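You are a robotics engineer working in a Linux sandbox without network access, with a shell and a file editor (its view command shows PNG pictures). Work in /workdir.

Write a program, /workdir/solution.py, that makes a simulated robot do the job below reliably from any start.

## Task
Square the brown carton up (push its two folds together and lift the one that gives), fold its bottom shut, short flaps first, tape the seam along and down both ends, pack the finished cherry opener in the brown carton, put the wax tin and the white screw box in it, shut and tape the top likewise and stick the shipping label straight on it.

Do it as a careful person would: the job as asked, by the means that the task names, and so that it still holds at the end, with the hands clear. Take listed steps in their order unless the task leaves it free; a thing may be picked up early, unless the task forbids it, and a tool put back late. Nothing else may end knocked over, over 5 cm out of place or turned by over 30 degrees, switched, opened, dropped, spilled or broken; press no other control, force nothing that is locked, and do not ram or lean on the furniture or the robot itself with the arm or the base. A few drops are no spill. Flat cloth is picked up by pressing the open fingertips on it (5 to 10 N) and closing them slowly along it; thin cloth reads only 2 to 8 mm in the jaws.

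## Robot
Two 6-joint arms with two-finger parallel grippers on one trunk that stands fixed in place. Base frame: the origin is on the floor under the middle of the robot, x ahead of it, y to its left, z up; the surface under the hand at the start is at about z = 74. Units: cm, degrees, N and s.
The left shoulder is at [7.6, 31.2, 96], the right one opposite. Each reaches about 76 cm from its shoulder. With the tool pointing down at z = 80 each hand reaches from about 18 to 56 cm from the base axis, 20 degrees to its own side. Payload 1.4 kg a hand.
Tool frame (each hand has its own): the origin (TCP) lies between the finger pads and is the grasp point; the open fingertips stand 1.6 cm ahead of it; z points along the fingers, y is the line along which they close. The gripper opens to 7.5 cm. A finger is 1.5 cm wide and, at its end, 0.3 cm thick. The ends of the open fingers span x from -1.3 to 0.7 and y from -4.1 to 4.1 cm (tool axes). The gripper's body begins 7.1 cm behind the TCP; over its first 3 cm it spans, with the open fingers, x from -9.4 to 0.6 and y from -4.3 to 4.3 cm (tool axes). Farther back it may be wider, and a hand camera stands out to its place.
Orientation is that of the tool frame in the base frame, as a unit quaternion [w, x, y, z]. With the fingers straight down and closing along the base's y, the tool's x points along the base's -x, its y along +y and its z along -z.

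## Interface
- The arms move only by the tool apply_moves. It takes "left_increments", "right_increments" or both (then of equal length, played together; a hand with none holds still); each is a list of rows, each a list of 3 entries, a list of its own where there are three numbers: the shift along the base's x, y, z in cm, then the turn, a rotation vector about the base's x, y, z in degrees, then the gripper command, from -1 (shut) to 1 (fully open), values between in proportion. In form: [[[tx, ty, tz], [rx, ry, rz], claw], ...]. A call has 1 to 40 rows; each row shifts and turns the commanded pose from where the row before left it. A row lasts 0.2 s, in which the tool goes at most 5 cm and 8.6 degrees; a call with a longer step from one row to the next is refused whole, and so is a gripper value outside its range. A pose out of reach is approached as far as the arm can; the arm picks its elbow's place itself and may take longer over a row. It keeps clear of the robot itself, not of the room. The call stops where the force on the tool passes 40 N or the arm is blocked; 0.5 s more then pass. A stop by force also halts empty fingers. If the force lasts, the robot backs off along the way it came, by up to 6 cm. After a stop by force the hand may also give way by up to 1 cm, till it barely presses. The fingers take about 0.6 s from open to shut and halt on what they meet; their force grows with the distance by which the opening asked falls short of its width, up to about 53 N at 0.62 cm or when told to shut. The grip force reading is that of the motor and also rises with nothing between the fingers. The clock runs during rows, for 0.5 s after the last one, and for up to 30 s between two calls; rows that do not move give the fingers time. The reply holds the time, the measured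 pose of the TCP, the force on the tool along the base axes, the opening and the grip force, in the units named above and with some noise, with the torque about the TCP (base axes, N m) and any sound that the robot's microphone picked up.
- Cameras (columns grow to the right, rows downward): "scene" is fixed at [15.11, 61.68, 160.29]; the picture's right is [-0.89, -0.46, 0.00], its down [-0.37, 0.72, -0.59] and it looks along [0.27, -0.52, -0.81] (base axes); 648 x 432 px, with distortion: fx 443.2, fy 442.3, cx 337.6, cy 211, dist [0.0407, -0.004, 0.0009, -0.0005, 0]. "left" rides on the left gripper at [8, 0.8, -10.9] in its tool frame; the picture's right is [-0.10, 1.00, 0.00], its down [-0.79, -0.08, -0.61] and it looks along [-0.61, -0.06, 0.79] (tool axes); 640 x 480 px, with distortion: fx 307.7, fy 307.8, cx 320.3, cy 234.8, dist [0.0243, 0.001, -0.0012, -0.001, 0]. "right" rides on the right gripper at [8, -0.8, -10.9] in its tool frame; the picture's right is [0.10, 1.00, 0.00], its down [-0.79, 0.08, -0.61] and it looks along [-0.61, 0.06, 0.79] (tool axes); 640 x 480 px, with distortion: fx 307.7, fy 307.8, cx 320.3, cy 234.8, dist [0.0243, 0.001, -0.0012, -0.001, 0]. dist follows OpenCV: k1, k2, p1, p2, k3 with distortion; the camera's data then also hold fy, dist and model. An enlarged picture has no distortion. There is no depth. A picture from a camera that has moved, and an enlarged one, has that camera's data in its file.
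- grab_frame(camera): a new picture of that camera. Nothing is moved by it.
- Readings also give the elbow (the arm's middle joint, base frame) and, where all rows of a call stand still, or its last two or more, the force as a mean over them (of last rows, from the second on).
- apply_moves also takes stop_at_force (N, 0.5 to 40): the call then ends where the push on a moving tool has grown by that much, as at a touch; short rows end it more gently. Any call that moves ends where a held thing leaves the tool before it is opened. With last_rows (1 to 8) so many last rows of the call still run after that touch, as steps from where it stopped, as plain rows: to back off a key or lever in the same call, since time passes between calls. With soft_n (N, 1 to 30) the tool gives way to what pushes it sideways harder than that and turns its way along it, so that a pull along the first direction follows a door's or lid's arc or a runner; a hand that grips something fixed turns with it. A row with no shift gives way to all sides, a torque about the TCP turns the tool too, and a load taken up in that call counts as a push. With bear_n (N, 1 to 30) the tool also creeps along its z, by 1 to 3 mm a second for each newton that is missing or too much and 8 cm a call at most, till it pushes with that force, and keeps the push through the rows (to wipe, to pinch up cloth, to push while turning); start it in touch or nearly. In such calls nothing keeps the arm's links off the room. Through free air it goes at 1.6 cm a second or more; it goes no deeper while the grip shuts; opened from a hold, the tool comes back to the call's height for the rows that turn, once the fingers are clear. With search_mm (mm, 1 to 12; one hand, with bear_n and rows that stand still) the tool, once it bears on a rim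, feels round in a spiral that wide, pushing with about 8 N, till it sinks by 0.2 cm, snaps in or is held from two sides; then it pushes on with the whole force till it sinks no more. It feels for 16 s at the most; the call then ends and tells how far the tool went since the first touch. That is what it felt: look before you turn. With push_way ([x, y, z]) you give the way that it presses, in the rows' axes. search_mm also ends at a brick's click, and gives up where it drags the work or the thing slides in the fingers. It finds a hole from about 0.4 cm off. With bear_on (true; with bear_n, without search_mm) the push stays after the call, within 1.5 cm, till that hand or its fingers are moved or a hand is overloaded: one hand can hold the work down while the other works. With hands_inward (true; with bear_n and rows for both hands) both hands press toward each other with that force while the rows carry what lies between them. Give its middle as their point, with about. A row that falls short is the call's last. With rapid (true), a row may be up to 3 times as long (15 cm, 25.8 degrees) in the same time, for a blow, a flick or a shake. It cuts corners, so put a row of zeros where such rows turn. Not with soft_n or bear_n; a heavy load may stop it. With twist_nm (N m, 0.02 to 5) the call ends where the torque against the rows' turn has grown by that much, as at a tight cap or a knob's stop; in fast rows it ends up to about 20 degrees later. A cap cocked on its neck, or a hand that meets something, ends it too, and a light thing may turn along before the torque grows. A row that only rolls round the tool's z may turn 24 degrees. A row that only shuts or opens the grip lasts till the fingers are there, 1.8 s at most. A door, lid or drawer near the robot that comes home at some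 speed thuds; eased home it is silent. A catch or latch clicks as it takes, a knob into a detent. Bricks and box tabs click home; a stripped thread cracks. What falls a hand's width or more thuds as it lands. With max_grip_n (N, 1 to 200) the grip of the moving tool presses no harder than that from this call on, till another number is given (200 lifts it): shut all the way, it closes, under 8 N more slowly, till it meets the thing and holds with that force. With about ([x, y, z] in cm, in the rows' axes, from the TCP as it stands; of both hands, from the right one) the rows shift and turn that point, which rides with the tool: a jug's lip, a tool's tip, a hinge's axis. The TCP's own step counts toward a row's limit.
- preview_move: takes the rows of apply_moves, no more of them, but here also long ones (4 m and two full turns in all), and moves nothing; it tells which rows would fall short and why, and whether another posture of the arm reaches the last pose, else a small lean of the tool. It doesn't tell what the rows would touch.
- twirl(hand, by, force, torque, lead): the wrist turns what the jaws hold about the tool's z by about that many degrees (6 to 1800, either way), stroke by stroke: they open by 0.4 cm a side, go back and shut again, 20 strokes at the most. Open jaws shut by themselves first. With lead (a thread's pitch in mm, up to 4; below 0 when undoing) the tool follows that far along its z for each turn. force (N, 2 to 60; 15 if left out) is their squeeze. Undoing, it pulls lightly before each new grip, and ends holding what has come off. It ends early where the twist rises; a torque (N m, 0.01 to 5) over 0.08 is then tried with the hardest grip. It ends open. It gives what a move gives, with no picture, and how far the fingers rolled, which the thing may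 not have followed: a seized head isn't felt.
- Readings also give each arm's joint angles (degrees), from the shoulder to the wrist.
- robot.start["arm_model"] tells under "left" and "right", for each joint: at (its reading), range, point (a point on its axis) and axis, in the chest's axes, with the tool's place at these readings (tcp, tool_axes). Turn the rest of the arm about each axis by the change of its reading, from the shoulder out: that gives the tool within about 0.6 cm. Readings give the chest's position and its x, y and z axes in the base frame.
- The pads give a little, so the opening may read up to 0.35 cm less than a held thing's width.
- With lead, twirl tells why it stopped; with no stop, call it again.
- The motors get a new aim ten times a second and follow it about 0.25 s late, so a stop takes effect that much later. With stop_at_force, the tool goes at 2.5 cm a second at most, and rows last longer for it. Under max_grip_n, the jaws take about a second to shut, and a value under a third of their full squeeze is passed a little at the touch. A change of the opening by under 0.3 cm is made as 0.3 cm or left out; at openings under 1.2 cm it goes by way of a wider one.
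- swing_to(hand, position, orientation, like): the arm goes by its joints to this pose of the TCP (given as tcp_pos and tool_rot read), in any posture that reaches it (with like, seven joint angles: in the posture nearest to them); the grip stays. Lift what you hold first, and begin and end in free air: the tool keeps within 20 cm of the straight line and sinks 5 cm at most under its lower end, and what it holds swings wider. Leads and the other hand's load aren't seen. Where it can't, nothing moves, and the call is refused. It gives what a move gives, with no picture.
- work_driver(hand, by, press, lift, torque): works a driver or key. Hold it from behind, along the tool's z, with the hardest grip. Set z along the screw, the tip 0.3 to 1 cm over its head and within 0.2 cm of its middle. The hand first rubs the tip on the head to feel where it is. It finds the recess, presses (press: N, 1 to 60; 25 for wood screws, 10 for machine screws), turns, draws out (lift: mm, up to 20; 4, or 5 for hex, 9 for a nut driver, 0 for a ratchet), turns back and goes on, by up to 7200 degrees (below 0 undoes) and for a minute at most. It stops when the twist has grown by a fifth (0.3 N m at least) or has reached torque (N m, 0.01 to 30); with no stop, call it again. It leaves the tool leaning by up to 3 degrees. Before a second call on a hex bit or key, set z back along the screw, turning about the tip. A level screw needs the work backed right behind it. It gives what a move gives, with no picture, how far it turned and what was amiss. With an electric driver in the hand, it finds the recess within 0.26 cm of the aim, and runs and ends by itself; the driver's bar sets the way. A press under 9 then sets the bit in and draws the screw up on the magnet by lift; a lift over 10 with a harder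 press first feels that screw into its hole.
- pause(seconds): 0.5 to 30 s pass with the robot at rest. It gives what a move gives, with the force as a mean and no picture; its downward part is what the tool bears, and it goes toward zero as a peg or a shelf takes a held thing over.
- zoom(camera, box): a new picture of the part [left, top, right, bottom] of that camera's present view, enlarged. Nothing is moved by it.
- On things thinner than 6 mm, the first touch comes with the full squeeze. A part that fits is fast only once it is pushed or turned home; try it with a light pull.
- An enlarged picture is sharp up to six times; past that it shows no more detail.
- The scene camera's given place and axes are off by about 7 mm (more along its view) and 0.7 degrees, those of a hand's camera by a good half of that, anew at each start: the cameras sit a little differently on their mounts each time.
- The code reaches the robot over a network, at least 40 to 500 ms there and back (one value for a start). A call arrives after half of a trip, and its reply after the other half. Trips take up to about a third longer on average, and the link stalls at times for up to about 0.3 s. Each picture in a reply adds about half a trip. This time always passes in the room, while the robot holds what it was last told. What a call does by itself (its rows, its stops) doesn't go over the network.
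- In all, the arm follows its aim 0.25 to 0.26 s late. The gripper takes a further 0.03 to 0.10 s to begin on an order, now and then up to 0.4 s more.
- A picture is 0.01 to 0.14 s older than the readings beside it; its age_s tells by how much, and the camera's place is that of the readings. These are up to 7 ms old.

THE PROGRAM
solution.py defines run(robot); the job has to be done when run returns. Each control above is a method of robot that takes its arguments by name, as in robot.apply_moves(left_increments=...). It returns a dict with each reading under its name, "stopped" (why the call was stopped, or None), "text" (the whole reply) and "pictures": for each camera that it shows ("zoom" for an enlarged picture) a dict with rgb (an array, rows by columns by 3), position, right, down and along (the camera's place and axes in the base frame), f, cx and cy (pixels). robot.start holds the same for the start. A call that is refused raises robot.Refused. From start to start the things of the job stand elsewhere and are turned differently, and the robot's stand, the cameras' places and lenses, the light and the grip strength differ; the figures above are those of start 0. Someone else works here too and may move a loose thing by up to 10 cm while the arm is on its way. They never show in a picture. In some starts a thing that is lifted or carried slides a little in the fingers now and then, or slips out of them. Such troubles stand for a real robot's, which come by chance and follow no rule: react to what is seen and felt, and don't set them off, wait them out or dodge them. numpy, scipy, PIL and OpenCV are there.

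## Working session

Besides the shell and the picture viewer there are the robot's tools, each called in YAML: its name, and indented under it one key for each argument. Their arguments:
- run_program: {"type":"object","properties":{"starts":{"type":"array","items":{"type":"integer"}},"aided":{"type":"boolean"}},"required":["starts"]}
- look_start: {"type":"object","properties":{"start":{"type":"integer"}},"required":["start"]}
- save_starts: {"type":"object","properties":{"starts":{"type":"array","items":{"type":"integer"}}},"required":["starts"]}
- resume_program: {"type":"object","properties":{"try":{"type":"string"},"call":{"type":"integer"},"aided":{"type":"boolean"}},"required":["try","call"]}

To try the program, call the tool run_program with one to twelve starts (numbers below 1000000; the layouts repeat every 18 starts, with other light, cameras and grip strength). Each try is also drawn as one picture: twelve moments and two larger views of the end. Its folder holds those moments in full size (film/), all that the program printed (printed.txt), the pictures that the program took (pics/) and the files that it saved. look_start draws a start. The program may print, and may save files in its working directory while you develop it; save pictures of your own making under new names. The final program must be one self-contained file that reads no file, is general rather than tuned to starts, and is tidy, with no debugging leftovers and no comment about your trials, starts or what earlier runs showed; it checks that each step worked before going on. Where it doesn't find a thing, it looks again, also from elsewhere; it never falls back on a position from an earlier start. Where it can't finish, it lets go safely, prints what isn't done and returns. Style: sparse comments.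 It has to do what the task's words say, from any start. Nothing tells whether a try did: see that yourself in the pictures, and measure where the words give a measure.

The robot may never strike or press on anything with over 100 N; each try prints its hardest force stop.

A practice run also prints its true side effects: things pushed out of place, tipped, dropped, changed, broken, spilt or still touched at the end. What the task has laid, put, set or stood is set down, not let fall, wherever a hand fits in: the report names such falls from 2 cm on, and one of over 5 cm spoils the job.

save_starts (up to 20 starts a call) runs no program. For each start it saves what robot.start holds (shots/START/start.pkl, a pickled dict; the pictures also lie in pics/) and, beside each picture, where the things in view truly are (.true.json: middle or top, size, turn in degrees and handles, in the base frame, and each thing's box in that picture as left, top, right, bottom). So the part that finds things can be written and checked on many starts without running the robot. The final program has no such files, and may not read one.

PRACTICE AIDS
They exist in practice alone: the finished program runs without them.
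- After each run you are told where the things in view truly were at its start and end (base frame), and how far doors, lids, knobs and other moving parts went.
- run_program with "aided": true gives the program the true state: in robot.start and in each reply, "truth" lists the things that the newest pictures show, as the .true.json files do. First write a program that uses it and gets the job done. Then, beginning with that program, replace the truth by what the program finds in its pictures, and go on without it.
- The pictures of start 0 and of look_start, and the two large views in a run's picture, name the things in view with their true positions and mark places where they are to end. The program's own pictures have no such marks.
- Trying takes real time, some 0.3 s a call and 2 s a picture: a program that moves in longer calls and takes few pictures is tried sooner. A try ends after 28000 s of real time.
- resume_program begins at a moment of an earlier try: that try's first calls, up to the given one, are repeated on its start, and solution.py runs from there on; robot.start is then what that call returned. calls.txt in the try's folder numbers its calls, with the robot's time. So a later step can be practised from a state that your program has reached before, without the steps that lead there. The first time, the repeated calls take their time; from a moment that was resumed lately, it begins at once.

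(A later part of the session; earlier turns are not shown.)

```bash
cd /workdir && wc -l src/*.py dev/*.py
```

```text
   137 src/10_geo.py
   332 src/20_arms.py
   177 src/30_vision.py
    88 src/40_things.py
   163 src/50_eyes.py
   302 src/60_carton.py
    42 src/90_job.py
    26 dev/build.py
    28 dev/c1.py
    52 dev/c2.py
    13 dev/c3.py
    32 dev/c4.py
    19 dev/coll.py
    75 dev/com.py
    41 dev/d1.py
    58 dev/dbg.py
    29 dev/dry.py
    10 dev/ed.py
    21 dev/gunh.py
    65 dev/hooks.py
   101 dev/kin.py
    14 dev/lay.py
    62 dev/lib.py
    11 dev/mk.py
    61 dev/mock.py
    12 dev/mont.py
   104 dev/mot.py
    56 dev/probes.py
     8 dev/rep.py
     6 dev/t.py
     8 dev/t2.py
    20 dev/vdbg.py
   190 dev/vis.py
     1 dev/x.py
  2364 total
```

```bash
cd /workdir && cat src/10_geo.py src/20_arms.py
```

```text
"""Squares, packs, tapes and labels a carton. Units: cm, degrees, N. Poses are 4x4 matrices or stacks of them."""
import re
from collections import namedtuple
from contextlib import suppress

import cv2
import numpy as np
from numpy.linalg import inv, norm
from scipy.spatial.transform import Rotation


class Trouble(Exception):
    """A step went wrong."""


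class Slipped(Trouble):
    """A held thing left the fingers."""


# ---------------------------------------------------------------- geometry

EX, EY, EZ = np.eye(3)
HERE = np.eye(4)


def vec(*parts):
    return np.stack(np.broadcast_arrays(*parts), -1).astype(float)


def unit(v):
    return v / (norm(v, axis=-1, keepdims=True) + 1e-12)


def ramp(x, low, high):
    return np.clip((x - low) / (high - low), 0, 1)


def sincos(angle):
    return np.sin(np.radians(angle)), np.cos(np.radians(angle))


def grid(*ranges):
    return [a.ravel().astype(float) for a in np.meshgrid(*ranges, indexing="ij")]


def at(x=0, y=0, z=0):
    p = vec(x, y, z)
    T = np.zeros(p.shape[:-1] + (4, 4)) + HERE
    T[..., :3, 3] = p
    return T


def turn_in_plane(i, j, angle):
    s, c = sincos(angle)
    T = np.zeros(np.shape(angle) + (4, 4)) + HERE
    T[..., i, i], T[..., j, j], T[..., j, i], T[..., i, j] = c, c, s, -s
    return T


def rx(angle):
    return turn_in_plane(1, 2, angle)


def ry(angle):
    return turn_in_plane(2, 0, angle)


def rz(angle):
    return turn_in_plane(0, 1, angle)


def turn(rotvec):
    T = np.zeros(np.shape(rotvec)[:-1] + (4, 4)) + HERE
    T[..., :3, :3] = Rotation.from_rotvec(np.radians(rotvec)).as_matrix()
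    return T


def rotvec(T):
    return np.degrees(Rotation.from_matrix(T[..., :3, :3]).as_rotvec())


def pos(T):
    return T[..., :3, 3]


def yaw(T):
    return np.degrees(np.arctan2(-T[..., 0, 1], T[..., 1, 1]))


def along(T, vectors):
    return vectors @ np.swapaxes(T[..., :3, :3], -1, -2)


def apply(T, points):
    return along(T, points) + (pos(T) if np.ndim(points) == 1 else pos(T)[..., None, :])


def between(A, B, shares):
    T = turn(np.outer(shares, rotvec(B @ inv(A)))) @ A
    T[:, :3, 3] = pos(A) + np.outer(shares, pos(B) - pos(A))
    return T


Solid = namedtuple("Solid", "frame corners edges")


def prism(outline, low, high, frame=HERE):
    n = len(outline)
    rims = [(k + i, k + (i + 1) % n) for k in (0, n) for i in range(n)]
    corners = np.array([[*p, z] for z in (low, high) for p in outline], float)
    return Solid(frame, corners, np.array(rims + [(i, i + n) for i in range(n)]))


def block(xs, ys, zs, frame=HERE):
    return prism([(xs[0], ys[0]), (xs[1], ys[0]), (xs[1], ys[1]), (xs[0], ys[1])], *zs, frame)


def drum(x, y, radius, low, high, sides=20):
    return prism(vec(*sincos(np.arange(sides) * 360 / sides)) * radius + (x, y), low, high)


def placed(T, solids):
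    return [Solid(T @ s.frame, s.corners, s.edges) for s in solids]


def corners(solids):
    return np.vstack([apply(s.frame, s.corners) for s in solids])


def distance(points, solid):
    """Signed distance to the solid's bounding box."""
    low, high = solid.corners.min(0), solid.corners.max(0)
    d = np.abs((points - pos(solid.frame)) @ solid.frame[:3, :3] - (low + high) / 2) - (high - low) / 2
    deepest = np.maximum(np.maximum(d[..., 0], d[..., 1]), d[..., 2])
    return np.sqrt(np.maximum(d, 0) ** 2 @ np.ones(3)) + np.minimum(deepest, 0)


# ---------------------------------------------------------------- arms

JOINT_LOW = vec(-148, -88, 18, -88, -88, -118)
JOINT_HIGH = vec(148, 118, 175, 88, 88, 118)
JOINT_AXES = (2, 1, 1, 1, 2, 0)
JOINT_GIVE = np.degrees(1 / vec(80, 80, 80, 10, 10, 10))  # degrees per N m
UNREAD_GIVE = vec(0.1, 0.1, 0.1, 0.1, 0.1, 0.1)  # flex behind the motors, as a share of their own
OPEN = 7.5
DOWN = ry(180)
TIP = vec(-0.3, 0, 1.6)
BY_TIP = at(*-TIP)

# Balls (x, y, z, radius) that cover the links, by the link's number.
LINK_BALLS = {
    1: np.array([(0, 0, 0, 5), (0, 0, 7, 4.5), (0, 0, 13, 4.5), (0, 0, 20, 4.5), (0, 0, 26.4, 5)]),
    2: np.array([(4, 0, 5, 4.5), (10, 0, 6, 4), (15, 0, 6, 4), (20, 0, 6, 4)]),
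    3: np.array([(0, 0, 0, 4.8), (4, 0, 3, 4.3), (7.4, 0, 6, 4.5)]),
    6: np.array([(-4.4, 0, -16.6, 4.5), (-4.4, 0, -12, 3.6), (-2, 2.3, -8.3, 2.8), (-2, -2.3, -8.3, 2.8),
                 (-6.8, 2.3, -8.3, 2.8), (-6.8, -2.3, -8.3, 2.8), (8.3, 0, -12, 2.2), (4, 0, -12.5, 1)]),
}
FINGER_BALLS = np.array([(0.3, 0.1, 1.2, 0.4), (-0.9, 0.1, 1.2, 0.4), (0, 0.2, -0.6, 0.7), (-1.6, 0.2, -0.8, 0.7),
                         (-0.5, 0.7, -2.6, 1.2), (-2.8, 0.7, -3, 1.2), (-1, 1.2, -5, 1.7), (-4.8, 1.2, -5.4, 1.7)])
UPPER_ARM, FOREARM_END, CAMERA_BALL, BARE_ARM = 5, 12, 18, 36

Load = namedtuple("Load", "name pose weight centre balls")


def links(side, q):
    """The frames of the six links and of the tool."""
    q = np.moveaxis(q, -1, 0)
    frames = [at(6, 30 * side, 96) @ rz(q[0])]
    for step in (at(2) @ ry(q[1]), at(z=26.4) @ ry(q[2] - 90), at(24.5, 0, 6) @ ry(q[3]),
                 at(7.4) @ rz(q[4]), rx(q[5]), ry(90) @ at(4.4, 0, 16.63)):
        frames.append(frames[-1] @ step)
    return frames


def joints(side, T):
    """Joint angles for a tool pose, and how much farther the arm could stretch."""
    wrist = apply(T, vec(-4.4, 0, -16.63)) - vec(6, 30 * side, 96)
    swing = np.arctan2(wrist[..., 1], wrist[..., 0])
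    M = rz(-np.degrees(swing)) @ T @ ry(-90)
    pitch = np.arctan2(-M[..., 2, 0], M[..., 0, 0])
    out = norm(wrist[..., :2], axis=-1) - 2 - 7.4 * np.cos(pitch)
    up = wrist[..., 2] + 7.4 * np.sin(pitch)
    a, b, d = 26.4, np.hypot(24.5, 6), np.hypot(out, up)
    shoulder = np.arctan2(out, up) - np.arccos(np.clip((a * a + d * d - b * b) / (2 * a * d), -1, 1))
    elbow = np.pi - np.arccos(np.clip((a * a + b * b - d * d) / (2 * a * b), -1, 1)) + np.arctan2(6, 24.5)
    return np.degrees(vec(swing, shoulder, elbow, pitch - shoulder - elbow + np.pi / 2,
                          np.arcsin(np.clip(M[..., 1, 0], -1, 1)), np.arctan2(-M[..., 1, 2], M[..., 1, 1]))), a + b - d


class Arm:
    """One arm. Poses and angles are the true ones: the readings corrected by the calibration."""

    def __init__(self, name, reply):
        self.name, self.side = name, 1 if name == "left" else -1
        self.offset, self.base = np.zeros(6), HERE
        self.trim, self.width, self.load, self.idle = np.zeros(6), OPEN, None, False
        self.sent = None
        self.read(reply)
        self.relax()

    def read(self, reply):
        w, *xyz = reply[self.name + "_tool_rot"]
        self.read_pose = at(*reply[self.name + "_tcp_pos"])
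        self.read_pose[:3, :3] = Rotation.from_quat([*xyz, w]).as_matrix()
        self.opening = reply[self.name + "_opening"]
        if self.sent is None:
            self.sent = self.read_pose
        motors = joints(self.side, self.read_pose)[0]
        self.lag = joints(self.side, self.sent)[0] - motors
        self.raw = motors - UNREAD_GIVE * self.lag

    def relax(self):
        self.goal, self.push, self.point = self.pose, np.zeros(3), TIP

    @property
    def q(self):
        return self.raw + self.offset

    @property
    def pose(self):
        return self.tool(self.q)

    def tool(self, q):
        return self.base @ links(self.side, q)[-1]

    def solve(self, T, push=0 * EZ, point=TIP):
        """Joint angles for a pose and their margin to the limits, below 0 if it is out of reach."""
        q, spare = joints(self.side, inv(self.base) @ T)
        motors = np.array([q - self.offset, self.motors(q, push, point)])
        return q, np.minimum(np.minimum(motors - JOINT_LOW, JOINT_HIGH - motors).min((0, -1)), 6 * spare)

    def levers(self, q, point):
        """Joint torques per newton at a point of the tool."""
        frames = links(self.side, q)
        p = apply(frames[-1], point)
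        return np.stack([np.cross(F[..., :3, k], p - pos(F)) / 100 for F, k in zip(frames, JOINT_AXES)], -2)

    def carrying(self, q):
        if not self.load:
            return 0
        return self.levers(q, apply(self.load.pose, self.load.centre))[..., 2] * self.load.weight

    def motors(self, q, push, point):
        """The angles to ask for, so that the soft joints stand at q while the hand pushes."""
        torque = (self.levers(q, point) * push[..., None, :]).sum(-1) if push.any() else 0
        return q - self.offset + (torque + self.carrying(q)) * JOINT_GIVE * (1 + UNREAD_GIVE)

    def command(self, q, push):
        return links(self.side, np.clip(self.motors(q, push, self.point) + self.trim, JOINT_LOW + 0.5, JOINT_HIGH - 0.5))[-1]

    def felt(self):
        """The push that the joints' lag shows."""
        weight = 1 / vec(0.5, 0.8, 0.8, 0.08, 0.08, 0.08)
        torque = self.lag / JOINT_GIVE - self.carrying(self.q)
        return np.linalg.lstsq(self.levers(self.q, self.point) * weight[:, None], torque * weight, rcond=None)[0]

    def balls(self, q, width=None):
        width = self.width if width is None else width
        frames = links(self.side, q)
        parts = list(LINK_BALLS.items())
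        parts += [(6, (FINGER_BALLS + (0, width / 2, 0, 0)) * (1, s, 1, 1)) for s in (1, -1)]
        if self.load:
            parts.append((6, np.c_[apply(self.load.pose, self.load.balls[:, :3]), self.load.balls[:, 3]]))
        centres = np.concatenate([apply(frames[k], b[:, :3]) for k, b in parts], -2) + pos(self.base)
        return centres, np.concatenate([b[:, 3] for _, b in parts])

    def way(self, poses, push=(0, 0, 0), point=None):
        """A straight way through poses, pushing at a point of the tool."""
        poses = np.reshape(poses, (-1, 4, 4))
        push = np.reshape(push, (-1, 3))
        count = max(len(poses), len(push))
        return self, poses * np.ones((count, 1, 1)), push * np.ones((count, 1)), self.point if point is None else point


def ball_gap(a, radii_a, b, radii_b):
    squares = (a ** 2).sum(-1)[..., None] + (b ** 2).sum(-1)[..., None, :] - 2 * a @ np.swapaxes(b, -1, -2)
    return (np.sqrt(np.abs(squares)) - radii_a[:, None] - radii_b).min((-1, -2))


PLATFORM = block((-12, 16), (-40.5, 40.5), (81, 89))
MAST_RADIUS = 4


class Motion:
    """Moves the arms round whatever self.room holds."""

    def __init__(self, robot):
        self.robot = robot
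        self.arms = self.left, self.right = Arm("left", robot.start), Arm("right", robot.start)
        self.room = {}
        self.heard = ""
        self.random = np.random.RandomState(0)

    def other(self, arm):
        return self.right if arm is self.left else self.left

    def take(self, reply):
        """Read a reply; raise if the call ended early."""
        short = re.findall(r"(left|right) hand out of reach", reply["text"])
        self.heard += " " + str(reply.get("heard", ""))
        for arm in self.arms:
            if reply["stopped"] or arm.name in short:
                arm.sent = None
            arm.read(reply)
        if reply["stopped"] or short:
            for arm in self.arms:
                arm.relax()
            why = reply["stopped"] or "a pose was out of reach"
            raise (Slipped if "left the tool" in why else Trouble)(why)

    def pause(self, seconds):
        self.take(self.robot.pause(seconds=seconds))

    def send(self, commands, **options):
        """Play each arm's commanded poses together, in rows no longer than the robot takes."""
        paths = {arm: np.concatenate([[arm.sent], poses]) for arm, poses in commands.items()}
        parts = np.max([np.maximum(norm(np.diff(pos(P), axis=0), axis=1) / 4.9, norm(rotvec(P[1:] @ inv(P[:-1])), axis=1) / 8.5)
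                        for P in paths.values()], 0).astype(int) + 1
        paths = {arm: np.concatenate([P[:1]] + [between(A, B, np.arange(1, n + 1) / n) for A, B, n in zip(P, P[1:], parts)])
                 for arm, P in paths.items()}
        for first in range(0, parts.sum(), 40):
            rows = {}
            for arm, P in paths.items():
                P = P[first:first + 41]
                steps = zip(np.diff(pos(P), axis=0).tolist(), rotvec(P[1:] @ inv(P[:-1])).tolist())
                rows[arm.name + "_increments"] = [[*step, float(2 * arm.width / OPEN - 1)] for step in steps]
            reply = self.robot.apply_moves(**rows, **options)
            played = max(map(int, re.findall(r"hand out of reach.*?row (\d+)", reply["text"])), default=40)
            for arm, P in paths.items():
                arm.sent = P[first:first + played + 1][-1]
            self.take(reply)

    def move(self, *ways, step=2.0, spin=6.0, **options):
        """Follow straight ways with one hand, or with both in step."""
        count = max(len(w[1]) for w in ways)
        stations = np.arange(count + 1)
        paths = [(arm, np.concatenate([[arm.goal], P])[np.minimum(stations, len(P))],
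                  np.vstack([arm.push, F])[np.minimum(stations, len(P))], point) for arm, P, F, point in ways]
        parts = np.max([np.max([norm(np.diff(apply(P, point), axis=0), axis=1) / step, norm(np.diff(F, axis=0), axis=1) / (3 * step),
                                norm(rotvec(P[1:] @ inv(P[:-1])), axis=1) / spin], 0) for _, P, F, point in paths], 0).astype(int) + 1
        shares = [np.arange(1, n + 1) / n for n in parts]
        commands = {}
        for arm, P, F, point in paths:
            q, margin = arm.solve(np.concatenate([between(A, B, s) for A, B, s in zip(P, P[1:], shares)]))
            if margin.min() < -6:
                raise Trouble(f"the {arm.name} hand cannot reach its way")
            arm.point = point
            commands[arm] = arm.command(q, np.vstack([a + np.outer(s, b - a) for a, b, s in zip(F, F[1:], shares)]))
        for arm, P, F, _ in paths:
            arm.goal, arm.push = P[-1], F[-1]
        self.send(commands, **options)

    def shift(self, arm, by, **options):
        self.move(arm.way(at(*by) @ arm.goal), **options)

    def settle(self, *arms, within=0.25):
        """Trim away what friction leaves between the hands and their goals."""
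        for _ in range(3):
            late = [arm for arm in arms if norm(apply(arm.pose, arm.point) - apply(arm.goal, arm.point)) > within]
            if not late:
                return
            for arm in late:
                arm.trim = arm.trim + 0.7 * np.clip(arm.solve(arm.goal)[0] - arm.q, -1.5, 1.5)
            self.move(*[arm.way(arm.goal, arm.push) for arm in late])

    def grip(self, arm, width, force=None):
        arm.width = width
        self.move(arm.way(arm.goal, arm.push), **({"max_grip_n": force} if force else {}))

    def clearance(self, arm, q, skip=(), width=None, touch=()):
        """The least gap between the arm at q and all else; its fingertips and load may touch the things named."""
        centres, radii = arm.balls(q, arm.opening if width is None and arm.load else width)
        gaps = [(norm(centres[..., :2], axis=-1) - radii - MAST_RADIUS).min(-1),
                (distance(centres, PLATFORM) - radii)[..., UPPER_ARM:].min(-1), distance(centres[..., CAMERA_BALL, :], PLATFORM) - 3.8,
                ball_gap(centres[..., FOREARM_END:, :], radii[FOREARM_END:], centres[..., :UPPER_ARM, :], radii[:UPPER_ARM])]
        other = self.other(arm)
        if "arms" not in skip:
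            gaps.append(ball_gap(centres, radii, *other.balls(other.q, other.opening)))
        spared = np.where((radii < 1) | (np.arange(len(radii)) >= BARE_ARM), -99, radii)
        gaps += [(distance(centres, solid) - (spared if name in touch else radii)).min(-1)
                 for name, solids in self.room.items() if name not in skip for solid in solids]
        return np.min(gaps, 0)

    def rate(self, arm, poses, room=2.5, push=0 * EZ, point=TIP, **how):
        """How comfortably the arm stands at each pose: 1 at best, below 0 where it cannot."""
        q, margin = arm.solve(poses, push, point)
        rating = np.asarray(np.minimum(margin / 12, 1))
        near = rating > -0.5
        rating[near] = np.minimum(rating[near], self.clearance(arm, q[near], **how) / room)
        return rating

    def best(self, arm, ways, cost=0, **how):
        """The best of several ways, each a stack of poses: its rating and its number."""
        rating = self.rate(arm, ways, **how).reshape(len(ways), -1).min(1)
        k = np.argmax(np.minimum(rating, 4 * rating - 1) - cost)
        return rating[k], k

    def choose(self, arm, ways, cost=0, **how):
        rating, k = self.best(arm, ways, cost, **how)
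        if rating < -0.2:
            raise Trouble(f"the {arm.name} hand has no room to work")
        return ways[k]

    def route(self, arm, goal, skip=(), room=2.7):
        """Joint angles to pass on the way to a goal, found by growing a tree from each end."""
        width = arm.opening if arm.load else max(arm.width, arm.opening)
        ends = np.array([arm.solve(arm.goal)[0], goal])
        tight = self.clearance(arm, ends, skip, width) - 0.3
        pace = vec(1, 1, 1, 0.7, 0.6, 0.5)

        def free(a, b):
            """For stacks of joint-space lines, the share of each that is free."""
            count = int(norm((b - a) * pace, axis=-1).max() / 3.5) + 2
            q = a[:, None] + (b - a)[:, None] * np.linspace(0, 1, count + 1)[1:, None]
            need = np.minimum((tight + 0.06 * norm((q[..., None, :] - ends) * pace, axis=-1)).min(-1), room)
            return np.cumprod(self.clearance(arm, q, skip, width) >= need, 1).mean(1)

        if free(ends[:1], ends[1:])[0] == 1:
            return ends
        trees = [[[ends[0]]], [[ends[1]]]]
        for attempt in range(30):
            grown, facing = trees[attempt % 2], trees[1 - attempt % 2]
            aims = ends[0] + np.outer(self.random.rand(30), ends[1] - ends[0])
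            aims[:8] = grown[0][0]
            aims[:16] = arm.solve(at(*(7 * self.random.randn(16, 3) + 8 * EZ).T) @ arm.tool(aims[:16]))[0]
            aims[16:] += self.random.randn(14, 6) * (14 + attempt) / pace
            aims, room = np.clip(aims, JOINT_LOW + vec(8, 8, 25, 8, 8, 8), JOINT_HIGH - 8), 0.95 * room

            def nearest(tree, targets):
                tips = np.array([path[-1] for path in tree])
                k = norm((tips - targets[:, None]) * pace, axis=2).argmin(1)
                return [tree[i] for i in k], tips[k]

            stems, tips = nearest(grown, aims)
            shares = free(tips, aims)
            tips = tips + (aims - tips) * shares[:, None]
            new = [stem + [tip] for stem, tip in zip(stems, tips)]
            grown += [path for path, share in zip(new, shares) if share > 0]
            rests, meets = nearest(facing, tips)
            paths = [np.array(a + b[::-1]) for a, b, share in zip(new, rests, free(tips, meets)) if share == 1]
            if paths:
                path = min(paths, key=lambda p: norm(np.diff(p, axis=0) * pace, axis=1).sum())
                return path[::-1] if attempt % 2 else path
        raise Trouble(f"the {arm.name} arm finds no free way")

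    def travel(self, arm, pose, width=None, skip=()):
        """Go to a pose through free air."""
        goal, margin = arm.solve(pose)
        if margin < -3:
            raise Trouble(f"the {arm.name} hand cannot reach its goal")
        other = self.other(arm)
        if ball_gap(*arm.balls(goal, width), *other.balls(other.q)) < 3 and other.idle:
            self.rest(other)
        arm.width, arm.idle = arm.width if width is None else width, False
        path = self.route(arm, goal, skip)
        q = np.vstack([np.linspace(a, b, 60) for a, b in zip(path, path[1:])])
        P = arm.tool(q)
        rows = np.maximum(norm(np.diff(pos(P), axis=0), axis=1) / 4.5, norm(rotvec(P[1:] @ inv(P[:-1])), axis=1) / 7.8)
        rows = np.r_[0, np.cumsum(np.maximum(rows, np.abs(np.diff(q, axis=0)).max(1) / 9))]
        marks = np.r_[np.linspace(0, max(rows[-1] - 0.4, 0), int(rows[-1]) + 2)[1:], rows[-1]]
        q = vec(*[np.interp(marks, rows, angles) for angles in q.T])
        arm.goal, arm.push, arm.point, arm.trim = pose, np.zeros(3), TIP, np.zeros(6)
        self.send({arm: arm.command(q, np.zeros(3))})

    def rest(self, arm):
        """Draw the arm up and aside."""
        self.travel(arm, arm.tool(vec(5 + 5 * arm.side, -25, 95, 55, 0, 0)))
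```

```bash
cd /workdir && cat src/30_vision.py src/40_things.py
```

```text
# ---------------------------------------------------------------- pictures

def hand_solids(opening):
    finger = np.array([(0.7, 0, 1.6), (-1.3, 0, 1.6), (-1.3, 0.4, 1.6), (0.7, 0.4, 1.6), (0.8, 0, -7.1),
                       (-9.4, 0, -7.1), (0.8, 2.8, -6.5), (0.8, 2.6, -4.5), (-4, 3, -5)]) + (0, opening / 2, 0)
    return [block((-9.5, 1.5), (-5.75, 5.75), (-14.7, -6.9))] + [Solid(HERE, finger * (1, s, 1), None) for s in (1, -1)]


class View:
    """An undistorted picture with the pose of its camera."""

    def __init__(self, picture, cast=(0, 0)):
        self.f, self.mid, self.cast = picture["f"], vec(picture["cx"], picture["cy"]), cast
        ideal = np.array([[self.f, 0, self.mid[0]], [0, self.f, self.mid[1]], [0, 0, 1]])
        lens = ideal.copy()
        lens[1, 1] = picture.get("fy", self.f)
        height, width = picture["rgb"].shape[:2]
        u, v = cv2.initUndistortRectifyMap(lens, np.array(picture.get("dist", [0.0] * 5)), None, ideal, (width, height), cv2.CV_32F)
        rgb = cv2.remap(np.ascontiguousarray(picture["rgb"]), u, v, cv2.INTER_LINEAR, borderMode=cv2.BORDER_REPLICATE)
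        self.rgb = cv2.GaussianBlur(rgb, (0, 0), 0.8)
        self.size = vec(width, height)
        self.hidden = self.rim = (u < 0) | (v < 0) | (u > width - 1) | (v > height - 1)
        ahead = unit(vec(*picture["along"]))
        down = unit(np.cross(ahead, picture["right"]))
        self.pose = at(*picture["position"])
        self.pose[:3, :3] = vec(np.cross(down, ahead), down, ahead)

    def tones(self):
        """Log ratios of red to green and of green to blue, and brightness."""
        r, g, b = cv2.split(np.log(self.rgb + np.float32(6)))
        return r - g - np.float32(self.cast[0]), g - b - np.float32(self.cast[1]), np.exp(np.maximum(np.maximum(r, g), b)) - 6

    def project(self, points):
        d = (points - pos(self.pose)) @ self.pose[:3, :3]
        return self.mid + self.f * d[..., :2] / np.maximum(d[..., 2:], 1e-3)

    def ray(self, uv):
        xy = (uv - self.mid) / self.f
        return along(self.pose, vec(xy[..., 0], xy[..., 1], 1))

    def paint(self, solids, grow=0):
        mask = np.zeros(self.rim.shape, np.uint8)
        for solid in solids:
            points = corners([solid])
            depth = (points - pos(self.pose)) @ self.pose[:3, 2] - 1
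            ahead, behind = points[depth > 0], points[depth <= 0]
            if len(ahead):
                share = depth[depth > 0][:, None] / (depth[depth > 0][:, None] - depth[depth <= 0])
                cuts = ahead[:, None] + (behind - ahead[:, None]) * share[..., None]
                uv = self.project(np.vstack([ahead, cuts.reshape(-1, 3)]))
                cv2.fillConvexPoly(mask, cv2.convexHull(np.round(uv * 8).astype(np.int32)), 1, shift=3)
        return (cv2.dilate(mask, np.ones((2 * grow + 1,) * 2, np.uint8)) if grow else mask) > 0

    def paint_balls(self, centres, radii):
        mask = np.zeros(self.rim.shape, np.uint8)
        depths = (centres - pos(self.pose)) @ self.pose[:3, 2]
        for uv, radius, depth in zip(self.project(centres), radii, depths):
            if depth > radius:
                cv2.circle(mask, (int(uv[0]), int(uv[1])), int(self.f * radius / depth) + 4, 1, -1)
        return mask > 0


def sample(image, uv, outside=0.0):
    places = np.clip(uv, -9, 9999).astype(np.float32).reshape(-1, uv.shape[-2], 2)
    got = cv2.remap(np.asarray(image, np.float32), places, None, cv2.INTER_LINEAR, borderValue=outside)
    return got.reshape(uv.shape[:-1] + image.shape[2:])


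def shown(views, colour, points):
    """For each point, how well the views that see it agree with a colour, and how many do see it."""
    total, count = 0, 0
    for view in views:
        uv = view.project(points)
        seen = sample(view.hidden, uv, 1.0) == 0
        total, count = total + seen * sample(colour(*view.tones()), uv), count + seen
    return total / np.maximum(count, 1), count


def outline(view, solids, pitch=6):
    """Points on the solids' common silhouette, as corner pairs and shares between them, with outward normals."""
    points = corners(solids)
    firsts = np.cumsum([0] + [len(s.corners) for s in solids])
    edges = np.vstack([s.edges + k for s, k in zip(solids, firsts)])
    span = norm(np.diff(view.project(points)[edges], axis=1)[:, 0], axis=1)
    count = np.clip(np.round(span / pitch), span > 2.5, 80).astype(int)
    pairs = np.repeat(edges, count, axis=0)
    share = np.concatenate([(np.arange(n) + 0.5) / max(n, 1) for n in count])[:, None]
    a, b = points[pairs[:, 0]], points[pairs[:, 1]]
    marks = a + (b - a) * share
    uv = view.project(marks)
    normal = unit((view.project(marks + (b - a) * 1e-3) - uv)[:, ::-1] * (1, -1))
    if not len(uv):
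        return pairs, share, normal
    one, other = sample(view.paint(solids), np.array([uv + 1.5 * normal, uv - 1.5 * normal]))
    keep = (np.abs(one - other) > 0.7) & ((marks - pos(view.pose)) @ view.pose[:3, 2] > 3)
    keep &= np.all((uv > 6) & (uv < view.size - 7), axis=1)
    return pairs[keep], share[keep], (normal * np.sign(other - one)[:, None])[keep]


def find_edges(view, score, uv, normal, reach):
    """How far along each normal the thing ends in the picture, whether it does, and whether that could be seen."""
    steps = np.arange(-reach - 4, reach + 5)
    lines = uv[:, None] + normal[:, None] * steps[:, None]
    inside, hidden = sample(score, lines) / 255, sample(view.hidden, lines, 1.0) > 0
    k = np.arange(4, len(steps) - 4)
    drop = (inside[:, k - 2] + inside[:, k - 3] - inside[:, k + 2] - inside[:, k + 3]) / 2
    drop[hidden[:, k - 4] | hidden[:, k] | hidden[:, k + 4]] = 0
    change = norm(np.gradient(sample(view.rgb, lines), axis=1), axis=2)
    sharp = change[:, k] / (change[:, k] + 15)
    best = np.argmax((drop > 0.4) * (drop + sharp) * (1 - 0.35 * np.abs(steps[k]) / reach), axis=1)
    rows = np.arange(len(uv))
    near = k[best][:, None] + np.arange(-2, 3)
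    weight = change[rows[:, None], near] ** 2 + 1e-6
    return (steps[near] * weight).sum(1) / weight.sum(1), drop[rows, best] > 0.4, ~hidden[:, reach:reach + 9].any(1)


def fit(views, model, guess, spread, reaches=(24, 14, 8, 4, 3), start=None):
    """Fit a model's silhouettes to pictures; model(x) gives solids by their colour and may move the cameras.

    Returns the parameters and the share of the visible outline that matches."""
    guess, spread = np.array(guess, float), np.array(spread, float)
    x = np.array(guess if start is None else start, float)
    free = np.flatnonzero(spread)
    scores = [(view, colour, (255 * colour(*view.tones())).astype(np.uint8)) for view in views for colour in model(x)]

    def seen(x):
        points = {colour: corners(solids) for colour, solids in model(x).items()}
        return [view.project(points[colour][pairs[:, 0]] * (1 - share) + points[colour][pairs[:, 1]] * share)
                for (view, colour, _), (pairs, share, _) in zip(scores, marks)]

    def across(x):
        return np.concatenate([(uv * mark[2]).sum(1) for uv, mark in zip(seen(x), marks)])

    for reach in reaches:
        parts = model(x)
        marks = [outline(view, parts[colour]) for view, colour, _ in scores]
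        found = [find_edges(view, score, uv, mark[2], reach)
                 for (view, _, score), uv, mark in zip(scores, seen(x), marks) if len(uv)]
        if not found:
            return x, 0.0
        gap, good, clear = (np.concatenate(part) for part in zip(*found))
        now = across(x)
        slope = np.column_stack([across(x + np.eye(len(x))[i] * spread[i] * 0.01) - now for i in free]) * 100
        step = np.zeros(len(free))
        for scale in (reach, reach / 2, reach / 4, reach / 4):
            weight = good / (1 + ((gap - slope @ step) / scale) ** 2) / (2 + reach / 2) ** 2
            step = np.linalg.solve(slope.T @ (slope * weight[:, None]) + np.eye(len(free)),
                                   slope.T @ (weight * gap) - (x - guess)[free] / spread[free])
        x[free] += step * spread[free]
    model(x)
    return x, np.sum(good & (np.abs(gap - slope @ step) < 0.7 * reach)) / max(clear.sum(), 12)


def search(views, colour, solids, height, xs, ys, yaws, taken=(), count=3, cell=0.5):
    """The likeliest places (x, y, yaw) of a shape whose section at this height has a colour."""
    X, Y = np.meshgrid(np.arange(*xs, cell), np.arange(*ys, cell))
    score, seen = shown(views, colour, vec(X, Y, height))
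    for solid in taken:
        score[distance(vec(X, Y, np.c_[[0.5, 3]][..., None] + TABLE), solid).min(0) < 0.7] = 0
    plan = ((score - 0.4) * (seen > 0)).astype(np.float32)
    half = int(norm(corners(solids)[:, :2], axis=1).max() / cell) + 5
    matches = []
    for angle in yaws:
        shape = np.zeros((2 * half + 1,) * 2, np.float32)
        for solid in placed(rz(angle), solids):
            cv2.fillConvexPoly(shape, cv2.convexHull(np.round(corners([solid])[:, :2] / cell + half).astype(np.int32)), 1)
        ring = cv2.dilate(shape, np.ones((9, 9), np.uint8)) - cv2.dilate(shape, np.ones((3, 3), np.uint8))
        matches.append(cv2.filter2D(plan, -1, shape / shape.sum() - 0.7 * ring / ring.sum(), borderType=cv2.BORDER_CONSTANT))
    best, angles = np.max(matches, 0), np.argmax(matches, 0)
    places = []
    for _ in range(count):
        k = best.argmax()
        places.append(vec(X.flat[k], Y.flat[k], yaws[angles.flat[k]]))
        best[np.hypot(X - X.flat[k], Y - Y.flat[k]) < 4] = -9
    return places


# ---------------------------------------------------------------- things

TABLE = 74.0
TABLE_TOP = block((-90, 150), (-150, 150), (0, TABLE))


def brown(red, yellow, bright):
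    return ramp(red + yellow, 0.2, 0.36) * ramp(red, 0.0, 0.08) * ramp(bright, 25, 45)


def green(red, yellow, bright):
    return ramp(-red, 0.03, 0.09) * ramp(yellow - red, 0.08, 0.16) * ramp(yellow, -0.08, 0)


def blue(red, yellow, bright):
    return ramp(-red - yellow, 0.25, 0.5) * ramp(-yellow, 0.05, 0.2)


def orange(red, yellow, bright):
    return ramp(yellow, 0.38, 0.5) * ramp(red, 0.16, 0.24)


def lemon(red, yellow, bright):
    return ramp(yellow - 2 * np.abs(red), 0.05, 0.25) * ramp(yellow, 0.25, 0.45)


def white(red, yellow, bright):
    return ramp(-np.abs(red) - np.abs(yellow), -0.24, -0.14) * ramp(bright, 105, 165)


def white_or_blue(red, yellow, bright):
    return (1 - green(red, yellow, bright)) * ramp(-red - yellow, -0.25, -0.12) * ramp(bright + 60 * np.minimum(yellow, 0), 55, 85)


def on_table(x):
    return at(x[0], x[1], TABLE) @ rz(x[2])


BOARD, FLAT = 0.36, 2
LONG, WIDE, HIGH, FLAP = 30.0, 16.4, 12.1, 8.3
LYING = WIDE / 2 + BOARD


def carton_solids(shear=90, bottom=(0, 0, 0, 0), top=(0, 0, 0, 0)):
    """The carton about its middle, front wall toward -z, bottom toward -x. Flap angles: front, left, back, right."""
    wall, solids = at(0, (WIDE * sincos(shear)[1] - LONG) / 2, -WIDE / 2), []
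    for i, (length, bend) in enumerate(((LONG, 180 - shear), (WIDE, shear)) * 2):
        half = HIGH / 2 - BOARD * (i % 2)
        solids.append(block((-HIGH / 2, HIGH / 2), (-0.1, length + 0.1), (-BOARD, 0), wall))
        for end, angles in ((-1, bottom), (1, top)):
            solids.append(block((0, end * FLAP), (0.15, length - 0.15), (-BOARD / 2, BOARD / 2),
                                wall @ at(end * half, 0, -BOARD / 2) @ ry(-end * angles[i])))
        wall = wall @ at(y=length) @ rx(bend)
    return solids


# The gun lying on its side plate: the roller stands on the origin, the handle points toward -x.
GUN_RISE, HANDLE_Y = 2.9, 3.45
HANDLE = prism([(HANDLE_Y + y, GUN_RISE + z) for s in (1, -1) for y, z in s * vec([1.1, 0.7, -0.7, -1.1], [1.45, 1.85, 1.85, 1.45])],
               -29.4, -16.8, rz(90) @ rx(90))
ROLL, HUB, ROLLER = drum(-10.6, 5.95, 5.4, 0.5, 5.3), drum(-10.6, 5.95, 3.4, 5.3, 5.4), drum(0, 0, 1.2, 0.5, 5.3, 10)

OPENER_SIDE = np.array([(-13.9, 3), (-13, 5.5), (-11, 6.6), (-8, 7.25), (-5, 7), (-2, 6.3), (1, 5.1), (3.5, 3.9),
                        (5.3, 2.55), (10, 2.45), (11.5, 3.3), (13, 3.1), (13.8, 2)])
OPENER = [prism(np.vstack([part, part[::-1] * (1, -1)]), 0, 1.9) for part in (OPENER_SIDE[:9], OPENER_SIDE[8:10], OPENER_SIDE[9:])]
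TIN, BOX = drum(0, 0, 2.5, 0, 2.2), block((-2.75, 2.75), (-2, 2), (0, 2))
LABEL_RISE = 7.5
LABEL = block((-5.7, 5.7), (-3.8, 3.8), (LABEL_RISE, LABEL_RISE + 0.02))

# looks: solids by colour; mark: what is searched for first, and at which height; bulk: what the arms keep off.
Kind = namedtuple("Kind", "looks mark yaws bulk")
KINDS = {
    "table": Kind({green: [block((-31.5, 31.5), (-47.3, 47.3), (-0.02, 0))]}, None, [0],
                  [block((-150, 60), (-90, -47.3), (-60, 150)), block((32, 60), (-90, 90), (-60, 150)),
                   block((-14, 60), (47.3, 120), (-60, 16.5)), block((12, 60), (49, 120), (0, 34))]),
    "leaflet": Kind({white: [block((0, 0.3), (-21, 21), (0, 29.7), ry(27))]}, (white, [block((0, 2.5), (-21, 21), (0, 1))], 0),
                    np.arange(-24, 25, 3), [block((0, 12), (-21, 21), (0, 29.7), ry(27))]),
    "gun": Kind({blue: [HANDLE, HUB], orange: [ROLL]}, (blue, [HANDLE, HUB], 4.8), np.arange(0, 360, 5),
                [HANDLE, block((-6, 1.2), (-1.2, 4), (0, 5.8))]
                + [block((-5, 5), (-2.7, 2.7), (0, 5.4), at(-10.6, 5.95) @ rz(angle)) for angle in (0, 60, 120)]),
    "opener": Kind({brown: OPENER}, None, np.arange(0, 360, 6), OPENER + [block((-6, -1), (-6.6, 6.6), (0, 4.1))]),
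    "tin": Kind({lemon: [TIN]}, None, [0], [TIN]),
    "label": Kind({white: [LABEL]}, None, np.arange(-84, 91, 6), [LABEL]),
    "box": Kind({white_or_blue: [BOX]}, (white_or_blue, [BOX], 1), np.arange(0, 180, 15), [BOX]),
}
FEEDER = block((-3.3, 8.5), (-6, 6), (0, LABEL_RISE))
```

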